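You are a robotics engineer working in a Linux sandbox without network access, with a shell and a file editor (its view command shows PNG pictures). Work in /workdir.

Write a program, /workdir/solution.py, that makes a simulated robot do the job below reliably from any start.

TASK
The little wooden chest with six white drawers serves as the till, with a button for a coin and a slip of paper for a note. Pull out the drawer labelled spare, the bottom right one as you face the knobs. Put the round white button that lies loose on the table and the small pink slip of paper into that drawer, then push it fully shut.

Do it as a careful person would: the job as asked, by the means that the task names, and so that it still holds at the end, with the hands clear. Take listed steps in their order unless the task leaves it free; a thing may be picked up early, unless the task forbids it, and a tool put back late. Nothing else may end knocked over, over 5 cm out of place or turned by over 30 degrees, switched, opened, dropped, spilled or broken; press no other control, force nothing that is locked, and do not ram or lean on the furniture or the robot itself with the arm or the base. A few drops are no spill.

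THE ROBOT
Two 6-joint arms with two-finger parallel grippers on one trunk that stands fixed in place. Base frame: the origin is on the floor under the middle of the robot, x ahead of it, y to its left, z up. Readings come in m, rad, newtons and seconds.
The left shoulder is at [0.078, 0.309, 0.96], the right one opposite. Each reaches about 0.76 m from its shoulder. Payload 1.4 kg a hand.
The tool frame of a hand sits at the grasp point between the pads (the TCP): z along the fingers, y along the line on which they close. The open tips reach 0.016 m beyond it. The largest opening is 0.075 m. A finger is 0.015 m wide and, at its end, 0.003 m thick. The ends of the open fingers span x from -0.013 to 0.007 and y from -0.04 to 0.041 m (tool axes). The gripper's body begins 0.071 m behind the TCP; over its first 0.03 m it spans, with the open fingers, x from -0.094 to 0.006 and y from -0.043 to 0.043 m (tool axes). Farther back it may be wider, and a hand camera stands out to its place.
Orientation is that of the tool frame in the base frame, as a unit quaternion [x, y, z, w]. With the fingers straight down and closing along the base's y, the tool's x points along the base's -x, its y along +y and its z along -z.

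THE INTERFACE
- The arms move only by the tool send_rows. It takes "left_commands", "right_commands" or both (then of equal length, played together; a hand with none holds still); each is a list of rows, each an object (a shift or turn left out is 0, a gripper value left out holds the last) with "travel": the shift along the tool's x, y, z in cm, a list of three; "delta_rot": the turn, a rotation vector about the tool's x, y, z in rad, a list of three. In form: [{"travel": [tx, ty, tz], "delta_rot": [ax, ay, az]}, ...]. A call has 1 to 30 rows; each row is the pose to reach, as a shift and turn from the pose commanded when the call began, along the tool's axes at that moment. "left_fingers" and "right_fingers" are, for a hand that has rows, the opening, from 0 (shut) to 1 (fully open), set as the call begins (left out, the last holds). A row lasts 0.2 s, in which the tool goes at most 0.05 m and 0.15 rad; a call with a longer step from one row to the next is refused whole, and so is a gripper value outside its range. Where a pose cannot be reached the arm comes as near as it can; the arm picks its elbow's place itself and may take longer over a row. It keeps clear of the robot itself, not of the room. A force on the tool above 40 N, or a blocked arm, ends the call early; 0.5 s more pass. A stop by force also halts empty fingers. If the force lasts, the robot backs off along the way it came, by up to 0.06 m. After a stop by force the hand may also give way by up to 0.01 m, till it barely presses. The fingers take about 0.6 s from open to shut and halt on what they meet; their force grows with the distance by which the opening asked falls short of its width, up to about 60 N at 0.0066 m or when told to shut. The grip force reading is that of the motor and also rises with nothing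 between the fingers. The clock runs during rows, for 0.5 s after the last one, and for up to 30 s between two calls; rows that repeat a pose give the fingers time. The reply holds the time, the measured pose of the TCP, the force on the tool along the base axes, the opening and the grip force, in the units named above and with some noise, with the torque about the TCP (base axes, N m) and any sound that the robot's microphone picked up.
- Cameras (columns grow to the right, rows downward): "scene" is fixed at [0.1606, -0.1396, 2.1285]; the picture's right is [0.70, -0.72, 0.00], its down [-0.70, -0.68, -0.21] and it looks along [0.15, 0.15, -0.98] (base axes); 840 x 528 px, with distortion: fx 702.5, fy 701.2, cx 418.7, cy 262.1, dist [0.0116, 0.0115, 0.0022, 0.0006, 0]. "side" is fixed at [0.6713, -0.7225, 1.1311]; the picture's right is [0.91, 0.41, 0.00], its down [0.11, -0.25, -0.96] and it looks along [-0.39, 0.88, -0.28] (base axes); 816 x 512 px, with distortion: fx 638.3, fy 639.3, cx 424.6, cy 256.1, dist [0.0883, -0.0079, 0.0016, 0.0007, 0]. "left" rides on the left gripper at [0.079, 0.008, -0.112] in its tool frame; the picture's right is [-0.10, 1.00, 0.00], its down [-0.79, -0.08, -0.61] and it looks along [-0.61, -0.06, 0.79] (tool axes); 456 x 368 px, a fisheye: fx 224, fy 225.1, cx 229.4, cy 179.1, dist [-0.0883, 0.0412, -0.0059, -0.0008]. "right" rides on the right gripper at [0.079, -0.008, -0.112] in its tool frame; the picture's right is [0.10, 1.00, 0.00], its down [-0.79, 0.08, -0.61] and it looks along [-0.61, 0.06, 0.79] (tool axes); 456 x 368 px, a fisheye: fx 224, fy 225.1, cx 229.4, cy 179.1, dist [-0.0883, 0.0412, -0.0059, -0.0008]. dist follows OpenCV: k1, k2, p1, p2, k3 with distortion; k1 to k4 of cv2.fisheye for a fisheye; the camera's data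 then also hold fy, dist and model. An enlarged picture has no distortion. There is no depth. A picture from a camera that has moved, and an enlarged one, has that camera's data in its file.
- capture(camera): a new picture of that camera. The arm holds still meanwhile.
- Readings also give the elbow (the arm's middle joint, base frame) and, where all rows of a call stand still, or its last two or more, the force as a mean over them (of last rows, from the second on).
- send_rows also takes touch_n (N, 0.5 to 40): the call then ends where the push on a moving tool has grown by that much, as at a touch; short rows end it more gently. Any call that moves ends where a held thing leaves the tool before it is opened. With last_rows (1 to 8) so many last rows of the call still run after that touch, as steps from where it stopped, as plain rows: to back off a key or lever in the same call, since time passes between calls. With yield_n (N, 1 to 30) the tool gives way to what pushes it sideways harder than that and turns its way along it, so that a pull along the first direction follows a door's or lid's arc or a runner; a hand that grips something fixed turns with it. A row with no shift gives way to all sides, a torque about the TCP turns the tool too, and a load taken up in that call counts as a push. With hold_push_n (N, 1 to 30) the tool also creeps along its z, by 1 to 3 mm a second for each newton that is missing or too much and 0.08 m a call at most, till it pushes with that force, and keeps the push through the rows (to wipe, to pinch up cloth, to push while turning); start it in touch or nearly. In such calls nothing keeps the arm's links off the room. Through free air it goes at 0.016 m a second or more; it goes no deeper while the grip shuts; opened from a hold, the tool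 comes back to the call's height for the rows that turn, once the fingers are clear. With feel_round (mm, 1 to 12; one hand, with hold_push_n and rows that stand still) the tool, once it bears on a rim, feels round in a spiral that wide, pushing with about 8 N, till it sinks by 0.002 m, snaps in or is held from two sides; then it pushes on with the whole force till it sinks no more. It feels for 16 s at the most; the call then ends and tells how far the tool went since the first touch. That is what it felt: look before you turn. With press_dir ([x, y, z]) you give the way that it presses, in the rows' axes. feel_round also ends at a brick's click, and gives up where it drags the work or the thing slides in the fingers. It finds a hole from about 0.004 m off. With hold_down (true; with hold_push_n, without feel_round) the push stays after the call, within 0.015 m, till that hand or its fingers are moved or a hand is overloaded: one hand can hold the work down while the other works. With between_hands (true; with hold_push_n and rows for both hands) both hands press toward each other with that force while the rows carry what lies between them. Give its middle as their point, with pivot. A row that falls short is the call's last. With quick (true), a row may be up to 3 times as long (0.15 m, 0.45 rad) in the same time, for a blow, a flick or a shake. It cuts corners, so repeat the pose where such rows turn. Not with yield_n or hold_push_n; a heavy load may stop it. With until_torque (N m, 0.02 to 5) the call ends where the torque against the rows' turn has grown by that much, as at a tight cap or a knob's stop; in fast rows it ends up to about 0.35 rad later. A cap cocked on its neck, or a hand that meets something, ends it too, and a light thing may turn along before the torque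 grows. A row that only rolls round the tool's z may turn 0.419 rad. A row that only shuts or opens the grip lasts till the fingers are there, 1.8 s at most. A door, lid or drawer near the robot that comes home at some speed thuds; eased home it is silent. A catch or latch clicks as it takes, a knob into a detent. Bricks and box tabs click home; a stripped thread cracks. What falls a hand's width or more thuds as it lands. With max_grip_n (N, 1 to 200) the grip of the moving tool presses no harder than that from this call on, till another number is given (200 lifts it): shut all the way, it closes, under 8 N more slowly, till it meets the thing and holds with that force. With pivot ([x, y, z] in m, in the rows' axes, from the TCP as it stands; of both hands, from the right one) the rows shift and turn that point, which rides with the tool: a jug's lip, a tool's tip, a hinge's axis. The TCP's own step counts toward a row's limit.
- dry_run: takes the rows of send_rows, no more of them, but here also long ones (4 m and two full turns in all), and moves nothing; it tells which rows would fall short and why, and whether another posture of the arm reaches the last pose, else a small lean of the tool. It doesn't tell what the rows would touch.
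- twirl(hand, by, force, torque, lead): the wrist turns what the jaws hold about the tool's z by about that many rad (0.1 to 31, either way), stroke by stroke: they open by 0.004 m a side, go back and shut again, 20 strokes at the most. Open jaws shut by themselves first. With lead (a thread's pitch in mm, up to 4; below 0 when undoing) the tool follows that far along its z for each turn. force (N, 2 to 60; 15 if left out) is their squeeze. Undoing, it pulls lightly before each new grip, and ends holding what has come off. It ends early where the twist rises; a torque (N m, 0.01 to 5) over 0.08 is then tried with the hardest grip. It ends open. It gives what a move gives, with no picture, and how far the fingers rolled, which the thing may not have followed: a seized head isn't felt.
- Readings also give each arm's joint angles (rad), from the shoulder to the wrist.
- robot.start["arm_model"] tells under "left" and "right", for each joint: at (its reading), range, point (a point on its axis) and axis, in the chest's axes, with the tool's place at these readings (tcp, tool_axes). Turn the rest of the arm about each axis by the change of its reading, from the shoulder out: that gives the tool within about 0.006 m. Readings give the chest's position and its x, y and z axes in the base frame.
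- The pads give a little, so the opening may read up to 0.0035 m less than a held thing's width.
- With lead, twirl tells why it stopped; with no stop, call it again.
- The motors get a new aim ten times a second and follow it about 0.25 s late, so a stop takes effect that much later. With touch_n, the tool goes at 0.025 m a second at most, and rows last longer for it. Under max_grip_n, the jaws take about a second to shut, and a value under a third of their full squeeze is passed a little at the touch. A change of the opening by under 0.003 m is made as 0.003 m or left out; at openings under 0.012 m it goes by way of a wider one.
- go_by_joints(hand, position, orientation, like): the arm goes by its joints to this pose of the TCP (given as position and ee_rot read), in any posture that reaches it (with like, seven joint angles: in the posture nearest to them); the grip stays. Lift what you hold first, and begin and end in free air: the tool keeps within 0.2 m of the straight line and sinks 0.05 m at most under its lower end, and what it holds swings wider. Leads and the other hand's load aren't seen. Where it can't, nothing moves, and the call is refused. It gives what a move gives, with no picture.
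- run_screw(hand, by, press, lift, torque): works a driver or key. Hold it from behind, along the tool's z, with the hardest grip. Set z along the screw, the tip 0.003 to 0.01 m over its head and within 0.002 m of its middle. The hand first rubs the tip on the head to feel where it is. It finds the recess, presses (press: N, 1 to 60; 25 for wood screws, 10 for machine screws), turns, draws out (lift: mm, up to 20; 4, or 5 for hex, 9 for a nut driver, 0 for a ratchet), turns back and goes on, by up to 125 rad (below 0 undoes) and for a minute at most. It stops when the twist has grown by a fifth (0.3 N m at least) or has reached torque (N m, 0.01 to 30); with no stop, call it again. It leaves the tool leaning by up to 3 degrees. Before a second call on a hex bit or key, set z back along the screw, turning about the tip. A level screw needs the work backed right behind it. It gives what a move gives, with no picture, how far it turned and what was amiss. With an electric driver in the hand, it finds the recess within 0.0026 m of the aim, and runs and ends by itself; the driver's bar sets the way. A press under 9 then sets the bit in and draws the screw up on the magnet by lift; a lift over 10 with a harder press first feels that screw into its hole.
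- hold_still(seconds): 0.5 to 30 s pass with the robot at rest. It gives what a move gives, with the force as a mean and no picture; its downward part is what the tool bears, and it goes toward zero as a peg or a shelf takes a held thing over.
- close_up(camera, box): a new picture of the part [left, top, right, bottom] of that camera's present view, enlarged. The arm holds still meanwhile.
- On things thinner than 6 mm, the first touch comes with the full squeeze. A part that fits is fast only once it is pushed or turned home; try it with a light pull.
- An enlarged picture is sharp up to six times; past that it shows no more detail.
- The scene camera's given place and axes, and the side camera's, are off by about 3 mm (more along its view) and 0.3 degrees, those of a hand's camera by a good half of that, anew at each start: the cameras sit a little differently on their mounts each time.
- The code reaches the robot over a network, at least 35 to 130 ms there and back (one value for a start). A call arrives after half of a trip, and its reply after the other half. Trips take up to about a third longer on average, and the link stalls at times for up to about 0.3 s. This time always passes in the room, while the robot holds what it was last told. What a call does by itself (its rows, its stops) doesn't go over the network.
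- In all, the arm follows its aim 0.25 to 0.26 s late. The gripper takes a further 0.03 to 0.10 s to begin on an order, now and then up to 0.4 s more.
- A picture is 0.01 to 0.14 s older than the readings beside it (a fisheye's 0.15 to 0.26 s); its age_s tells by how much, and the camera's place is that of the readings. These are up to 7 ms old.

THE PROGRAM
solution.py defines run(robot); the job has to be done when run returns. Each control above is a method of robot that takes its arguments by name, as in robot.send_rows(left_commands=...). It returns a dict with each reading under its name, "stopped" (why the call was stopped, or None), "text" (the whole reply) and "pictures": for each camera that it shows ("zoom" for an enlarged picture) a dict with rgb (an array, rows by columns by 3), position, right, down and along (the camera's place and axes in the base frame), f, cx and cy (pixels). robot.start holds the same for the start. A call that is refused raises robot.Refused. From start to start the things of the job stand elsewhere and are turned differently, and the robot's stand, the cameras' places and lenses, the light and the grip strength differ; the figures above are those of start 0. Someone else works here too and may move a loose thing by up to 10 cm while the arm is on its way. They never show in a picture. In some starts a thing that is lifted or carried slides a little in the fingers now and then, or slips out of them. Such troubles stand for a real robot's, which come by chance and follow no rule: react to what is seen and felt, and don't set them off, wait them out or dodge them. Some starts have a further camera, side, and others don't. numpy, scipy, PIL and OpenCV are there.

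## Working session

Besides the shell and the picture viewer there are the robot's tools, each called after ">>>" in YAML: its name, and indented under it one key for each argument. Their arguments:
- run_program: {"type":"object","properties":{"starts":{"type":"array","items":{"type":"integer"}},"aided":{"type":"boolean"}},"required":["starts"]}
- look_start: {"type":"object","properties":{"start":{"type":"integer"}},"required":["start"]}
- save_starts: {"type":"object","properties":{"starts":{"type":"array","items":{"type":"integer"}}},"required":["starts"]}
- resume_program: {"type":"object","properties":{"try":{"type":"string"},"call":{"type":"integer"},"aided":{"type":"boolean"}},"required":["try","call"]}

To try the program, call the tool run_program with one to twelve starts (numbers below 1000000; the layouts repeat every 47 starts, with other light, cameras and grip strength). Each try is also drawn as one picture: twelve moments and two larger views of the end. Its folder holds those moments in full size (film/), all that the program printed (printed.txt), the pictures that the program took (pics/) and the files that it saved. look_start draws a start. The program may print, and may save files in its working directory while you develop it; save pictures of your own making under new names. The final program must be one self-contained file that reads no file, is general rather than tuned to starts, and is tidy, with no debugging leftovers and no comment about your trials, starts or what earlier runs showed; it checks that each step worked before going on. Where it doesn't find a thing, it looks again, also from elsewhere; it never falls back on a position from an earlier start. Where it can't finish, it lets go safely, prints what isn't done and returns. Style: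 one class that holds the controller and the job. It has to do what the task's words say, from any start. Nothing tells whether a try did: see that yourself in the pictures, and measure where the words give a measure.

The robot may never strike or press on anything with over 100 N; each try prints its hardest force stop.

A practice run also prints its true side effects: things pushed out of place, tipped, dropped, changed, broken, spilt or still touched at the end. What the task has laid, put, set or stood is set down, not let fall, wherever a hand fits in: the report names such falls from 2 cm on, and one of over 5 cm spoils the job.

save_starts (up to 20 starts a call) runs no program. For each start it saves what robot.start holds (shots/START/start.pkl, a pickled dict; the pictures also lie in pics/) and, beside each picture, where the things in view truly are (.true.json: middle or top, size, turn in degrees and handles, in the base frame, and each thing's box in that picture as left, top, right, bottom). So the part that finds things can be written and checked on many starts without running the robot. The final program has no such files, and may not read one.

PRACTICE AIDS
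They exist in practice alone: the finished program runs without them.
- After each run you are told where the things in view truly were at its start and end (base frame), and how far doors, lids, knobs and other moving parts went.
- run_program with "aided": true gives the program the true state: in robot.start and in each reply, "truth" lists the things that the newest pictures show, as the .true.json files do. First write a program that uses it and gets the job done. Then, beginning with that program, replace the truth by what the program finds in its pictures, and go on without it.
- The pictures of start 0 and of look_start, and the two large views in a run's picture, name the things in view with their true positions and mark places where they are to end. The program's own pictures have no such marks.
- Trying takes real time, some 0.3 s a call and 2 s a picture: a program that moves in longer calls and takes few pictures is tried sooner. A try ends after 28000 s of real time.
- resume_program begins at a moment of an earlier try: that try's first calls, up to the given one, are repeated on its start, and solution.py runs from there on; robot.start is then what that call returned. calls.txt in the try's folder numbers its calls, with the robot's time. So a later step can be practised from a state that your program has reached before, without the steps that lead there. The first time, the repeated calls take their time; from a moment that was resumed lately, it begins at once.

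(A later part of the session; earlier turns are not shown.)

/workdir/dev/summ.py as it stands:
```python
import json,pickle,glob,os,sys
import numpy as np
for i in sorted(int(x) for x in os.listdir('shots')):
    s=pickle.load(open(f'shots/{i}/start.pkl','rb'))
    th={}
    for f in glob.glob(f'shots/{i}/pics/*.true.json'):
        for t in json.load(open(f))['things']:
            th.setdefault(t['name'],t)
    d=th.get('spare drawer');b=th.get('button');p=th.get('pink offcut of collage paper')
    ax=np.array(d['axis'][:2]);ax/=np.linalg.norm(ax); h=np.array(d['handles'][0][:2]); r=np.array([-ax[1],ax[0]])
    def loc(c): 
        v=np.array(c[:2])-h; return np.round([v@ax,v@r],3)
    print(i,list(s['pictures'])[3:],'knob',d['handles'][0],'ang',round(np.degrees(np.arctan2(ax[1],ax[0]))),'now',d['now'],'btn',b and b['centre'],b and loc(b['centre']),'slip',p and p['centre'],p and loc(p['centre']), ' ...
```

View /tmp/m1.png

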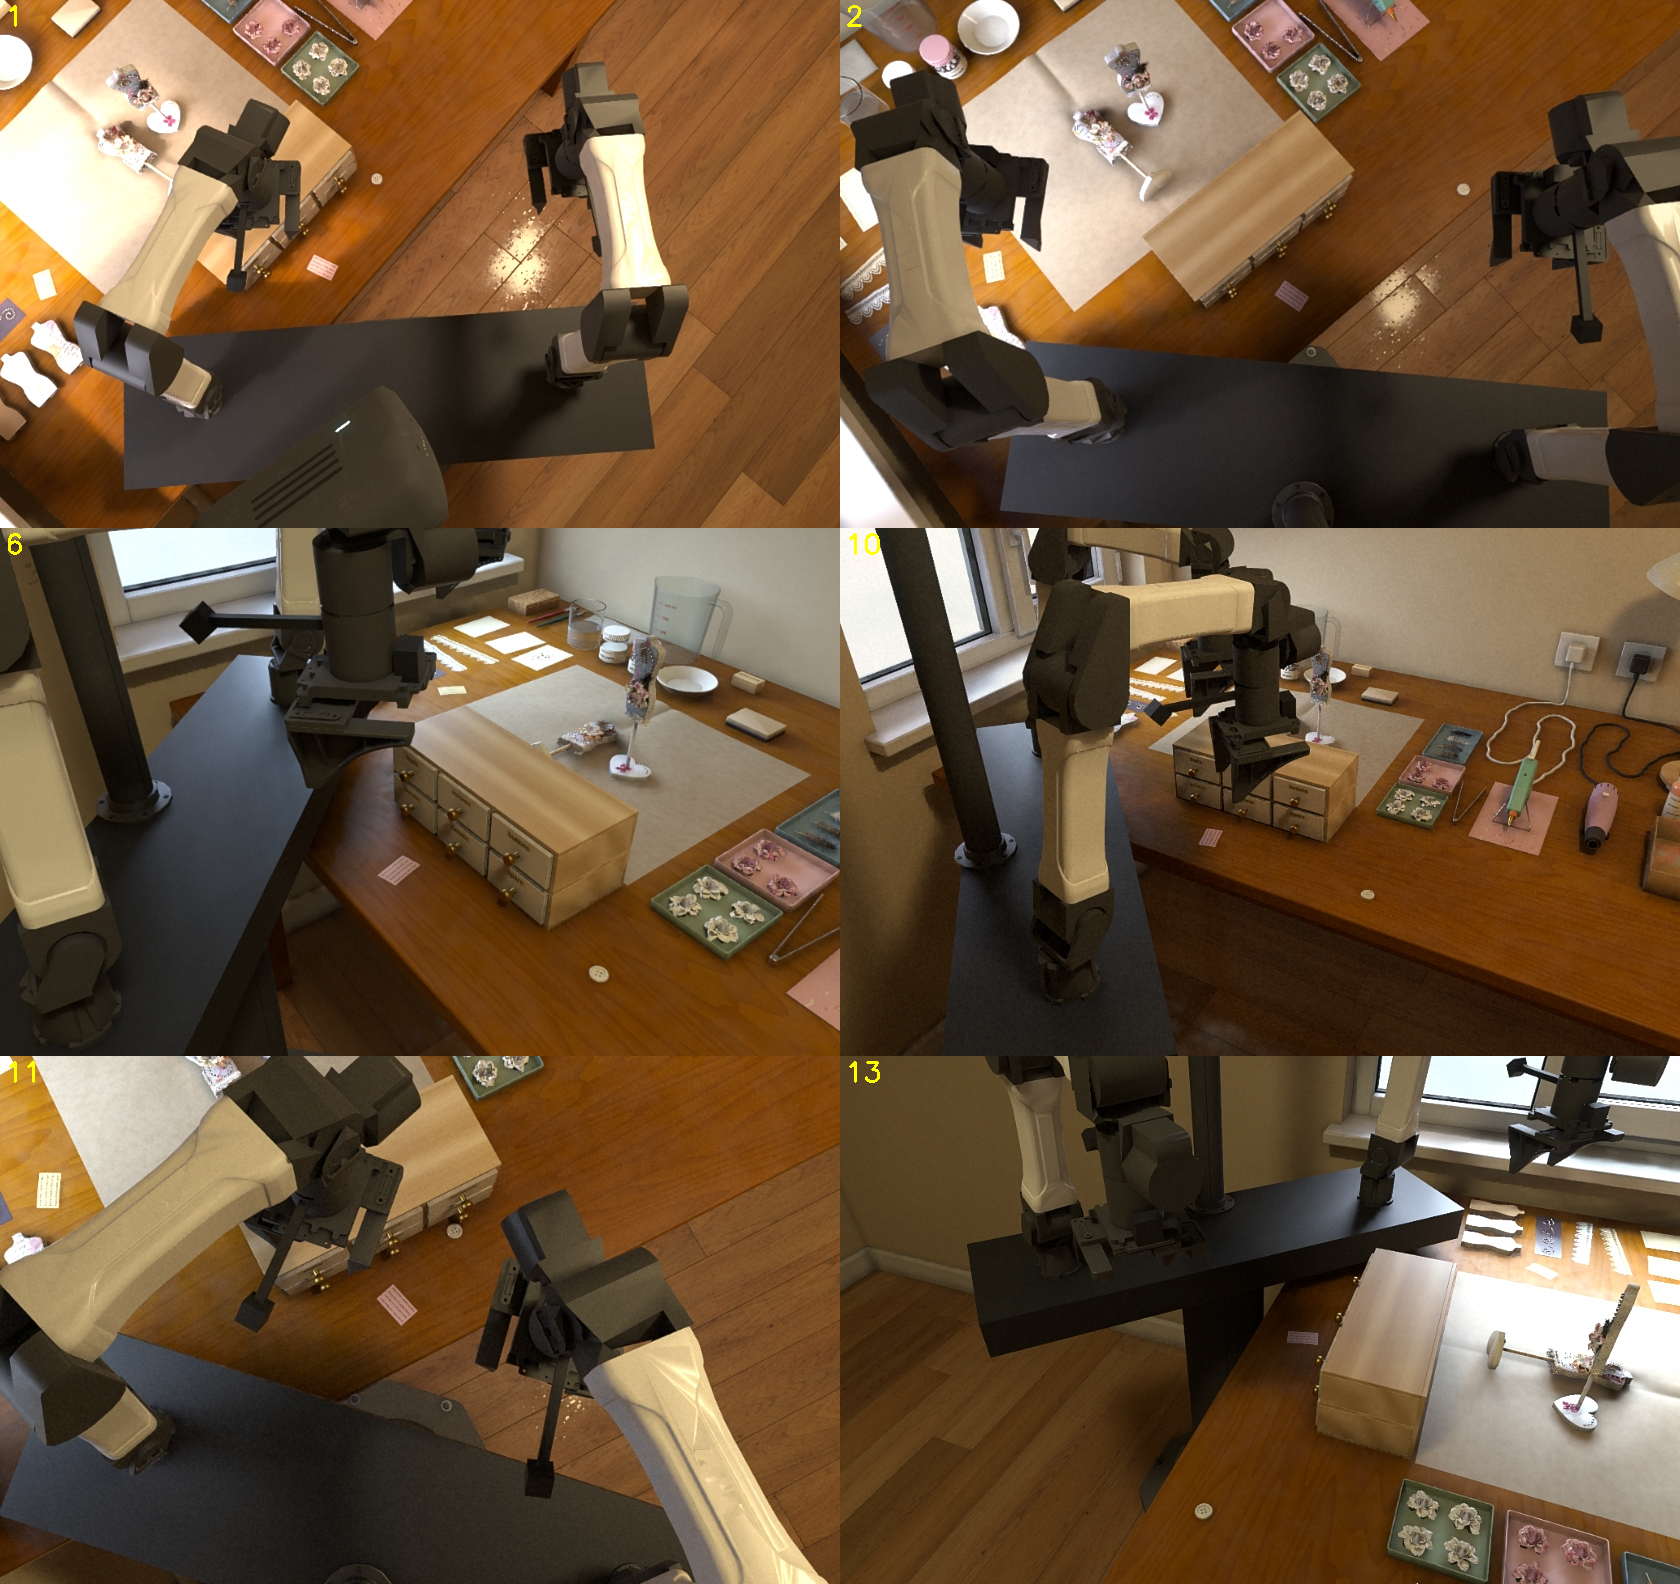

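View /tmp/m2.png

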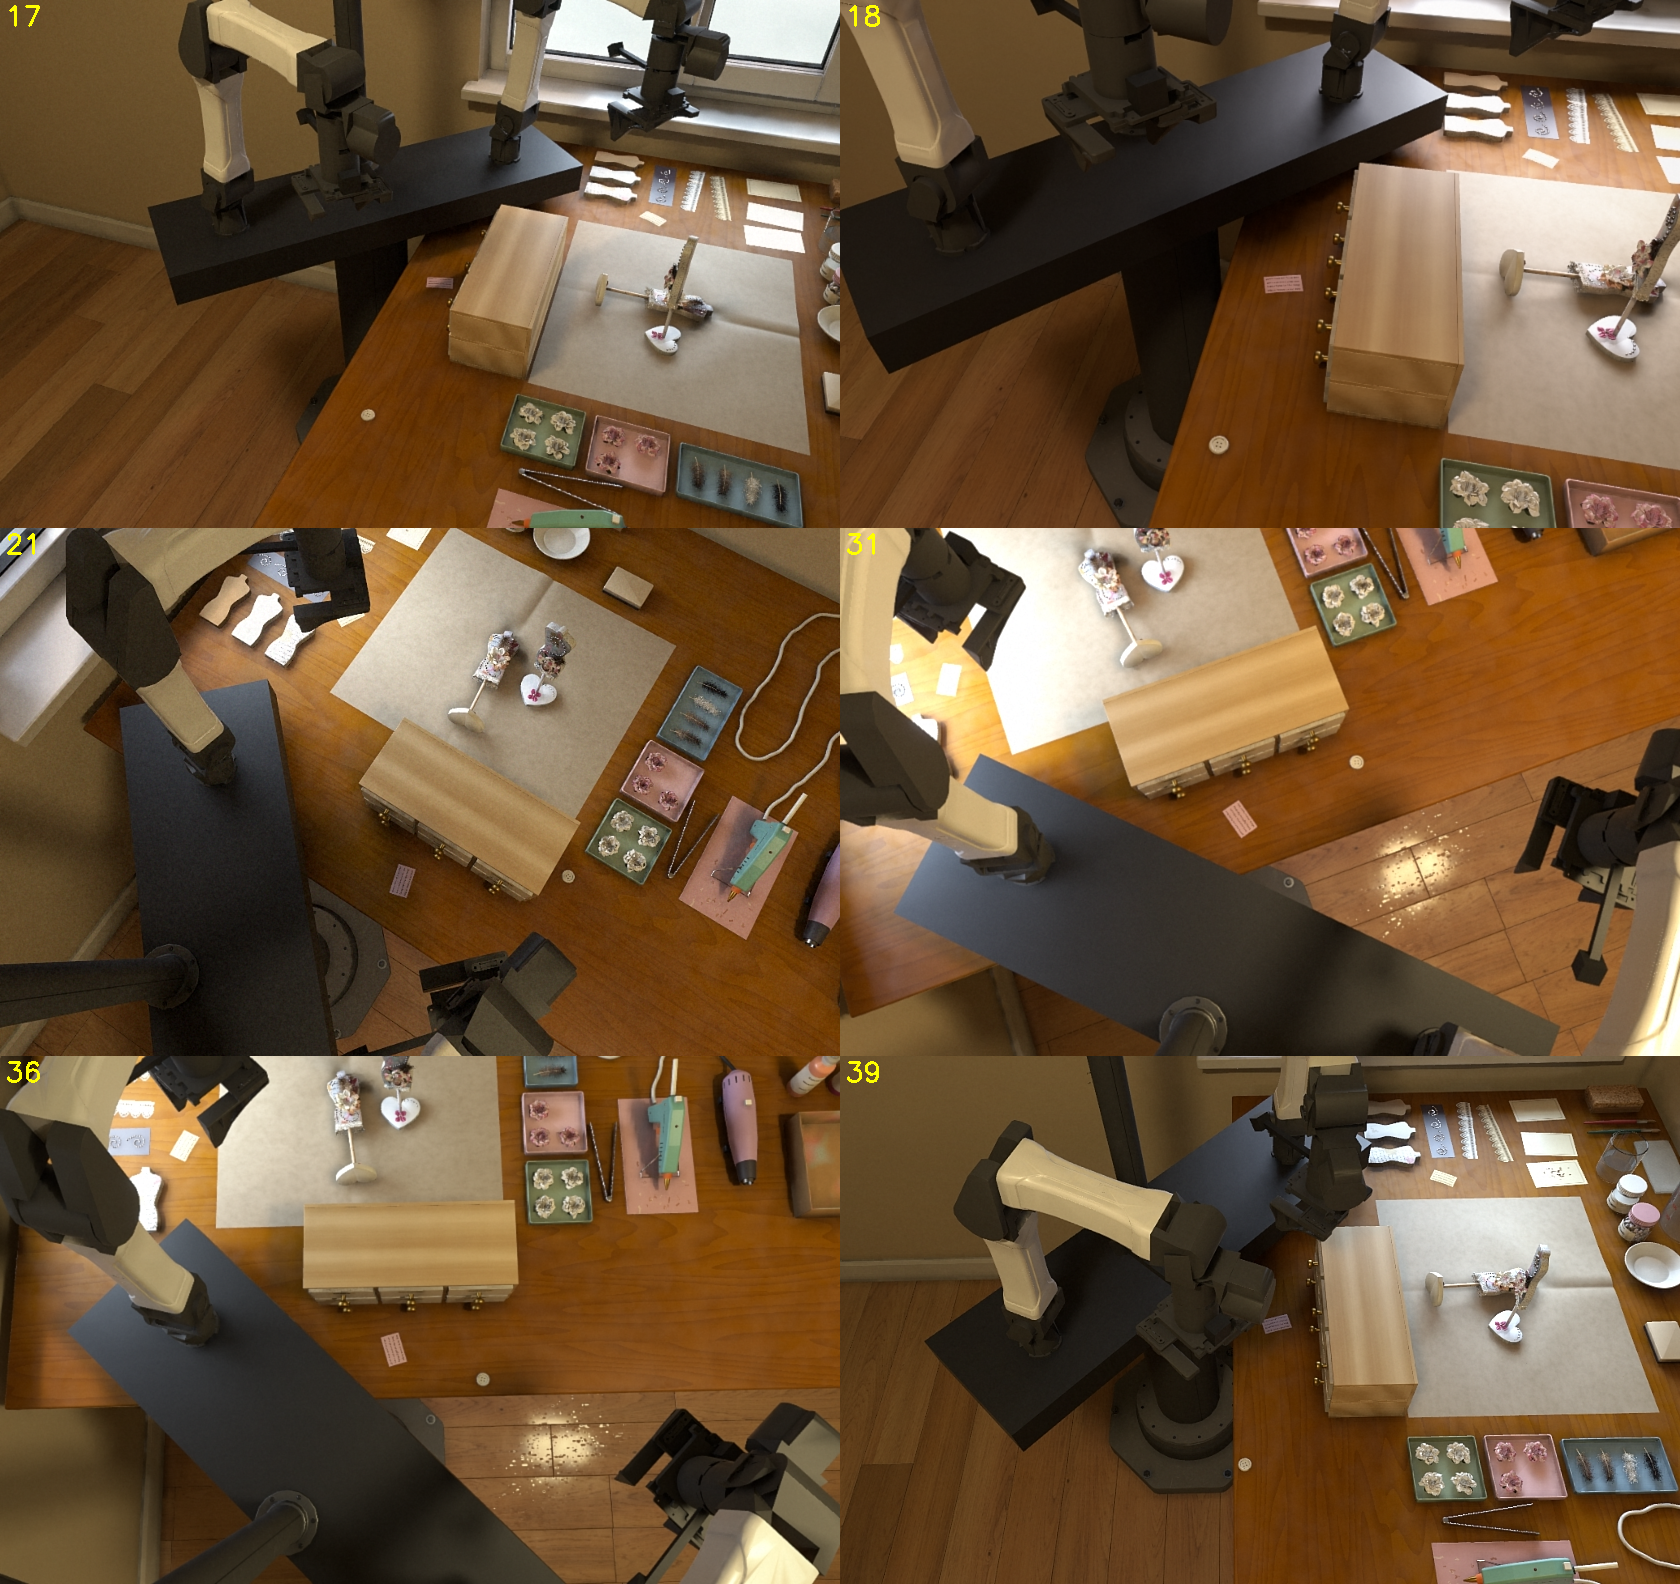

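```bash
cd /workdir
cat > solution.py <<'E'
import numpy as np, pickle, os, time
from scipy.spatial.transform import Rotation as Rot
def run(robot):
    print(os.getcwd(), [m for m in dir(robot) if not m.startswith('_')])
    print(robot.start.keys())
    print(robot.start['truth'] if 'truth' in robot.start else None)
    out=[]
    def cu(cam,box):
        r=robot.close_up(camera=cam,box=box); out.append(r); print(r['text']); print({k:(v if k!='rgb' else v.shape) for k,v in r['pictures']['zoom'].items()})
    cu('scene',[380,160,660,420])
    cu('scene',[470,280,590,410])
    cu('scene',[160,0,520,280])
    cu('scene',[360,310,440,370])
    cu('side',[200,0,600,300])
    cu('right',[90,100,370,330])
    t=time.time()
    r=robot.send_rows(right_commands=[{'travel':[0,0,-2],'delta_rot':[0,0,0]}]); out.append(r)
    print(time.time()-t, r['text'], r['pictures'].keys(), r.keys())
    r=robot.dry_run(right_commands=[{'travel':[15,0,5],'delta_rot':[0,0,0]},{'travel':[20,0,10],'delta_rot':[0,0,0]},{'travel':[25,0,15],'delta_rot':[0,0,0]}])
    print(r)
    r=robot.send_rows(right_commands=[{'travel':[0,0,0],'delta_rot':[0,0,0]}]*3,right_fingers=0.0); out.append(r)
    print(r['text'])
    cu('right',[90,100,370,330])
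    cu('scene',[160,0,520,280])
    pickle.dump(out,open('out.pkl','wb'))
E
```

```text
(no output)
```

>>> run_program:
  starts: [6]
  aided: true

```text
start 6: the program ran to its end; ended at 3 s after 11 calls; force stops 0; side effects: none; picture: runs/004_start6/film.png
truly, at the start (base frame, m): spare drawer middle [0.459, 0.03, 0.782], slid to 0.0 (shut 0.0, open 0.095); button middle [0.521, -0.098, 0.762], turned -22.0 degrees; pink offcut of collage paper middle [0.276, 0.035, 0.761], its own corners [[0.276, 0.006, 0.76], [0.301, 0.05, 0.76], [0.275, 0.065, 0.76], [0.25, 0.021, 0.76]], 100% lying open; brown offcut of collage paper middle [0.283, 0.544, 0.761], its own corners [[0.263, 0.523, 0.76], [0.311, 0.537, 0.76], [0.302, 0.566, 0.76], [0.255, 0.552, 0.76]], 100% lying open; papered torso middle [0.171, 0.517, 0.766], turned -45.0 degrees; pearl flourish middle [0.23, 0.611, 0.762], turned -45.0 degrees; buds drawer middle [0.312, 0.177, 0.838], slid to 0.0 (shut 0.0, open 0.095); white torso middle [0.118, 0.57, 0.766], turned -45.0 degrees; pearl flourish middle [0.201, 0.64, 0.762], turned -45.0 degrees; blossoms drawer middle [0.386, 0.103, 0.838], slid to 0.0 (shut 0.0, open 0.095); buttons drawer middle [0.459, 0.03, 0.838], slid to 0.0 (shut 0.0, open 0.095); peach-rose dress form middle [0.504, 0.361, 0.779], turned -38.0 degrees; flourish card middle [0.187, 0.654, 0.76], turned -45.0 degrees; glue sticks drawer middle [0.312, 0.177, 0.782], slid to 0.0 (shut 0.0, open 0.095); rhinestone flourish middle [0.172, 0.669, 0.762], turned -45.0 degrees; pearl-trimmed dress form middle [0.581, 0.314, 0.872], turned -57.0 degrees
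truly, at the end (base frame, m): spare drawer middle [0.459, 0.03, 0.782], slid to 0.0 (shut 0.0, open 0.095); button middle [0.521, -0.098, 0.762], turned -22.0 degrees; pink offcut of collage paper middle [0.276, 0.035, 0.761], its own corners [[0.276, 0.006, 0.76], [0.301, 0.05, 0.76], [0.275, 0.065, 0.76], [0.25, 0.021, 0.76]], 100% lying open; brown offcut of collage paper middle [0.283, 0.544, 0.761], its own corners [[0.263, 0.523, 0.76], [0.311, 0.537, 0.76], [0.302, 0.566, 0.76], [0.255, 0.552, 0.76]], 100% lying open; papered torso middle [0.171, 0.517, 0.766], turned -45.0 degrees; pearl flourish middle [0.23, 0.611, 0.762], turned -45.0 degrees; buds drawer middle [0.312, 0.177, 0.838], slid to 0.0 (shut 0.0, open 0.095); white torso middle [0.118, 0.57, 0.766], turned -45.0 degrees; pearl flourish middle [0.201, 0.64, 0.762], turned -45.0 degrees; blossoms drawer middle [0.386, 0.103, 0.838], slid to 0.0 (shut 0.0, open 0.095); buttons drawer middle [0.459, 0.03, 0.838], slid to 0.0 (shut 0.0, open 0.095); peach-rose dress form middle [0.504, 0.361, 0.779], turned -38.0 degrees; flourish card middle [0.187, 0.654, 0.76], turned -45.0 degrees; glue sticks drawer middle [0.312, 0.177, 0.782], slid to 0.0 (shut 0.0, open 0.095); rhinestone flourish middle [0.172, 0.669, 0.762], turned -45.0 degrees; pearl-trimmed dress form middle [0.581, 0.314, 0.872], turned -57.0 degrees
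truly, parts that move: spare drawer slides from 0 (shut) to 95 (open) mm: 0 at the start, 0 to 0 on the way, 0 at the end; buds drawer slides from 0 (shut) to 95 (open) mm: 0 at the start, 0 to 0 on the way, 0 at the end; blossoms drawer slides from 0 (shut) to 95 (open) mm: 0 at the start, 0 to 0 on the way, 0 at the end; buttons drawer slides from 0 (shut) to 95 (open) mm: 0 at the start, 0 to 0 on the way, 0 at the end; glue sticks drawer slides from 0 (shut) to 95 (open) mm: 0 at the start, 0 to 0 on the way, 0 at the end
], 'now': 0.0, 'shut_open': [0.0, 0.095]}, {'name': 'buttons drawer', 'centre': [0.459, 0.03, 0.838], 'handles': [[0.413, -0.017, 0.841]], 'moves': 'slides', 'axis': [-0.71, -0.71, 0.0], 'now': 0.0, 'shut_open': [0.0, 0.095]}, {'name': 'peach-rose dress form', 'centre': [0.504, 0.361, 0.779], 'size': [0.067, 0.057, 0.205], 'yaw': -38.0, 'tilt': 96, 'foot_top_z': [0.739, 0.818]}, {'name': 'flourish card', 'centre': [0.187, 0.654, 0.76], 'size': [0.17, 0.05, 0.001], 'yaw': -45.0, 'tilt': 0, 'foot_top_z': [0.76, 0.761]}, {'name': 'glue sticks drawer', 'centre': [0.312, 0.177, 0.782], 'handles': [[0.266, 0.131, 0.785]], 'moves': 'slides', 'axis': [-0.71, -0.71, 0.0], 'now': 0.0, 'shut_open': [0.0, 0.095]}, {'name': 'rhinestone flourish', 'centre': [0.172, 0.669, 0.762], 'size': [0.032, 0.022, 0.002], 'yaw': -45.0, 'tilt': 0, 'foot_top_z': [0.761, 0.763]}, {'name': 'pearl-trimmed dress form', 'centre': [0.581, 0.314, 0.872], 'size': [0.067, 0.06, 0.223], 'yaw': -57.0, 'tilt': 0, 'foot_top_z': [0.76, 0.983]}], 'pictures': {}}
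time_s: 2.9
left_position: [0.2769, 0.4422, 1.0041]
left_ee_rot: [-0.001, 1.0, 0.006, 0.0]
left_ft_force: [0.0, 0.1, 0.1]
left_mean force: [-0.06, -0.14, -0.05]
left_moment: [0.03, 0.02, 0.02]
left_grip_width: 0.075
left_finger_force: 0.0
left_joint angles: [-0.494, 0.093, 0.0, 1.632, 1.41, 1.581, -0.49]
left_elbow: [0.0991, 0.3209, 1.2232]
right_position: [0.2457, -0.1217, 1.0331]
right_ee_rot: [-0.002, 1.0, -0.002, 0.003]
right_ft_force: [-0.8, -1.2, -1.0]
right_mean force: [-0.76, -0.78, -1.51]
right_moment: [0.04, -0.07, 0.02]
right_grip_width: 0.0
right_finger_force: 40.3
right_joint angles: [0.665, 0.089, 0.0, 1.52, 1.531, 1.578, 0.661]
right_elbow: [0.094, -0.2729, 1.223]
right joints allow a turn about the tool's z of: [1.396, -2.967]
chest position: [0.0003, -0.0001, 0.9601]
chest axes: [[1.0, 0.0, 0.0], [0.0, 1.0, 0.0], [0.0, 0.0, 1.0]]
1.03 times; it has an f, cx and cy of its own
{'position': array([ 0.167 , -0.13  ,  1.1443]), 'right': array([-0.1022,  0.9948, -0.0051]), 'down': array([0.7833, 0.0836, 0.6161]), 'along': array([ 0.6132,  0.059 , -0.7877]), 'f': 230.7, 'cx': 226.3, 'cy': 157.5, 'age_s': 0.172, 'rgb': (456, 456, 3)}
1.87 times; it has an f, cx and cy of its own
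{'position': array([ 0.4108, -0.6349,  1.3698]), 'right': array([0.9874, 0.1585, 0.    ]), 'down': array([ 0.0914, -0.5696, -0.8168]), 'along': array([-0.1294,  0.8065, -0.5769]), 'f': 1316.0, 'cx': 567.2, 'cy': 492.1, 'age_s': 0.048, 'rgb': (526, 840, 3)}
```

```bash
cd /workdir; ls -R runs/004_start6 | head -50; cat runs/004_start6/calls.txt; cut -c1-600 runs/004_start6/printed.txt | grep -v '^left_' | head -70
```

```text
runs/004_start6:
calls.txt
film
film.png
out.pkl
pics
printed.txt
solution.py

runs/004_start6/film:
00_0s.png
01_0s.png
02_0s.png
03_0s.png
04_0s.png
05_0s.png
06_3s.png
07_3s.png
08_3s.png
09_3s.png
10_3s.png
11_3s.png

runs/004_start6/pics:
000_left.json
000_left.png
000_right.json
000_right.png
000_scene.json
000_scene.png
000_side.json
000_side.png
001_zoom.json
001_zoom.png
002_zoom.json
002_zoom.png
003_zoom.json
003_zoom.png
004_zoom.json
004_zoom.png
005_zoom.json
005_zoom.png
006_zoom.json
006_zoom.png
010_zoom.json
010_zoom.png
011_zoom.json
011_zoom.png
1 0.1 s close_up
2 0.1 s close_up
3 0.2 s close_up
4 0.3 s close_up
5 0.4 s close_up
6 0.5 s close_up
7 1.2 s send_rows
8 1.3 s dry_run
9 2.9 s send_rows
10 3.0 s close_up
11 3.0 s close_up
/workdir/runs/004_start6 ['Refused', 'start']
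dict_keys(['stopped', 'text', 'time_s', 'left_position', 'left_ee_rot', 'left_ft_force', 'left_moment', 'left_grip_width', 'left_finger_force', 'left_joint angles', 'left_elbow', 'right_position', 'right_ee_rot', 'right_ft_force', 'right_moment', 'right_grip_width', 'right_finger_force', 'right_joint angles', 'right_elbow', 'chest position', 'chest axes', 'truth', 'pictures', 'arm_model'])
[{'name': 'spare drawer', 'centre': [0.459, 0.03, 0.782], 'handles': [[0.413, -0.017, 0.785]], 'moves': 'slides', 'axis': [-0.71, -0.71, 0.0], 'now': 0.0, 'shut_open': [0.0, 0.095]}, {'name': 'button', 'centre': [0.521, -0.098, 0.762], 'size': [0.022, 0.021, 0.004], 'yaw': -22.0, 'tilt': 0, 'foot_top_z': [0.76, 0.764]}, {'name': 'pink offcut of collage paper', 'centre': [0.276, 0.035, 0.761], 'corners': [[0.301, 0.05, 0.76], [0.275, 0.065, 0.76], [0.25, 0.021, 0.76], [0.276, 0.006, 0.76]], 'top_z': 0.761, 'own_corners': [[0.276, 0.006, 0.76], [0.301, 0.05, 0.76], [0.275, 0.065, 0.76], [0.25, 0
2.02 times; it has an f, cx and cy of its own
{'position': array([ 0.4108, -0.6349,  1.3698]), 'right': array([0.9874, 0.1585, 0.    ]), 'down': array([ 0.0914, -0.5696, -0.8168]), 'along': array([-0.1294,  0.8065, -0.5769]), 'f': 1419.3, 'cx': 215.8, 'cy': 206.8, 'age_s': 0.038, 'rgb': (526, 840, 3)}
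4.04 times; it has an f, cx and cy of its own
{'position': array([ 0.4108, -0.6349,  1.3698]), 'right': array([0.9874, 0.1585, 0.    ]), 'down': array([ 0.0914, -0.5696, -0.8168]), 'along': array([-0.1294,  0.8065, -0.5769]), 'f': 2840.5, 'cx': -29.4, 'cy': -72.2, 'age_s': 0.041, 'rgb': (526, 840, 3)}
1.87 times; it has an f, cx and cy of its own
{'position': array([ 0.4108, -0.6349,  1.3698]), 'right': array([0.9874, 0.1585, 0.    ]), 'down': array([ 0.0914, -0.5696, -0.8168]), 'along': array([-0.1294,  0.8065, -0.5769]), 'f': 1316.0, 'cx': 567.2, 'cy': 492.1, 'age_s': 0.021, 'rgb': (526, 840, 3)}
8.75 times; it has an f, cx and cy of its own
{'position': array([ 0.4108, -0.6349,  1.3698]), 'right': array([0.9874, 0.1585, 0.    ]), 'down': array([ 0.0914, -0.5696, -0.8168]), 'along': array([-0.1294,  0.8065, -0.5769]), 'f': 6148.6, 'cx': 583.5, 'cy': -419.5, 'age_s': 0.034, 'rgb': (526, 840, 3)}
1.72 times; it has an f, cx and cy of its own
{'position': array([ 1.1275, -0.7496,  1.1494]), 'right': array([0.7077, 0.7065, 0.    ]), 'down': array([ 0.1468, -0.1471, -0.9782]), 'along': array([-0.691 ,  0.6923, -0.2078]), 'f': 1170.6, 'cx': 449.4, 'cy': 434.7, 'age_s': 0.044, 'rgb': (510, 816, 3)}
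1.03 times; it has an f, cx and cy of its own
{'position': array([ 0.1669, -0.1299,  1.1442]), 'right': array([-0.1027,  0.9947, -0.0048]), 'down': array([0.7831, 0.0839, 0.6163]), 'along': array([ 0.6133,  0.0595, -0.7875]), 'f': 230.7, 'cx': 226.3, 'cy': 157.5, 'age_s': 0.187, 'rgb': (456, 456, 3)}
0.9547193050384521 time_s: 1.2
right_position: [0.2457, -0.1216, 1.0331]
right_ee_rot: [-0.002, 1.0, -0.002, 0.003]
right_ft_force: [-0.2, -0.9, -1.2]
right_moment: [0.0, -0.01, -0.01]
right_grip_width: 0.075
right_finger_force: 0.1
right_joint angles: [0.665, 0.089, 0.0, 1.52, 1.531, 1.578, 0.661]
right_elbow: [0.094, -0.2729, 1.223]
right hand out of reach, approached as far as the arm can: row 1 (row 1: joint 4 at its end (1 is at the shoulder); short by 0.018 m and 0.0 rad)
right joints allow a turn about the tool's z of: [1.396, -2.967]
chest position: [0.0003, -0.0001, 0.9601]
chest axes: [[1.0, 0.0, 0.0], [0.0, 1.0, 0.0], [0.0, 0.0, 1.0]] dict_keys([]) dict_keys(['stopped', 'text', 'time_s', 'left_position', 'left_ee_rot', 'left_ft_force', 'left_moment', 'left_grip_width', 'left_finger_force', 'left_joint angles', 'left_elbow', 'right_position', 'right_ee_rot', 'right_ft_force', 'right_moment', 'right_grip_width', 'right_finger_force', 'right_joint angles', 'right_elbow', 'right hand out of reach, approached as far as the arm can', "right joints allow a turn about the tool's z of", 'chest position', 'chest axes', 'truth', 'pictures'])
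{'stopped': None, 'text': 'every row is in reach', 'every row is in reach': '', 'truth': [{'name': 'spare drawer', 'centre': [0.459, 0.03, 0.782], 'handles': [[0.413, -0.017, 0.785]], 'moves': 'slides', 'axis': [-0.71, -0.71, 0.0], 'now': 0.0, 'shut_open': [0.0, 0.095]}, {'name': 'button', 'centre': [0.521, -0.098, 0.762], 'size': [0.022, 0.021, 0.004], 'yaw': -22.0, 'tilt': 0, 'foot_top_z': [0.76, 0.764]}, {'name': 'pink offcut of collage paper', 'centre': [0.276, 0.035, 0.761], 'corners': [[0.301, 0.05, 0.76], [0.275, 0.065, 0.76], [0.25, 0.021, 0.76], [0.276, 0.006, 0.76]], 'top_z': 0.761, 
time_s: 2.9
right_position: [0.2457, -0.1217, 1.0331]
right_ee_rot: [-0.002, 1.0, -0.002, 0.003]
right_ft_force: [-0.8, -1.2, -1.0]
right_mean force: [-0.76, -0.78, -1.51]
right_moment: [0.04, -0.07, 0.02]
right_grip_width: 0.0
right_finger_force: 40.3
right_joint angles: [0.665, 0.089, 0.0, 1.52, 1.531, 1.578, 0.661]
right_elbow: [0.094, -0.2729, 1.223]
right joints allow a turn about the tool's z of: [1.396, -2.967]
chest position: [0.0003, -0.0001, 0.9601]
chest axes: [[1.0, 0.0, 0.0], [0.0, 1.0, 0.0], [0.0, 0.0, 1.0]]
1.03 times; it has an f, cx and cy of its own
{'position': array([ 0.167 , -0.13  ,  1.1443]), 'right': array([-0.1022,  0.9948, -0.0051]), 'down': array([0.7833, 0.0836, 0.6161]), 'along': array([ 0.6132,  0.059 , -0.7877]), 'f': 230.7, 'cx': 226.3, 'cy': 157.5, 'age_s': 0.172, 'rgb': (456, 456, 3)}
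1.87 times; it has an f, cx and cy of its own
{'position': array([ 0.4108, -0.6349,  1.3698]), 'right': array([0.9874, 0.1585, 0.    ]), 'down': array([ 0.0914, -0.5696, -0.8168]), 'along': array([-0.1294,  0.8065, -0.5769]), 'f': 1316.0, 'cx': 567.2, 'cy': 492.1, 'age_s': 0.048, 'rgb': (526, 840, 3)}
```

```bash
cd /workdir/runs/004_start6/pics; python3 -c "
import cv2,numpy as np
L=lambda n:cv2.imread(n+'_zoom.png')
def P(a,h=526,w=840):
    o=np.zeros((h,w,3),np.uint8);o[:a.shape[0],:a.shape[1]]=a;return o
cv2.imwrite('/tmp/a.png',np.vstack([np.hstack([P(L('001')),P(L('002'))]),np.hstack([P(L('003')),P(L('004'))]),np.hstack([P(L('005')),P(np.hstack([L('006'),L('010')])[:,:840])])]))
"
```

```text
(no output)
```

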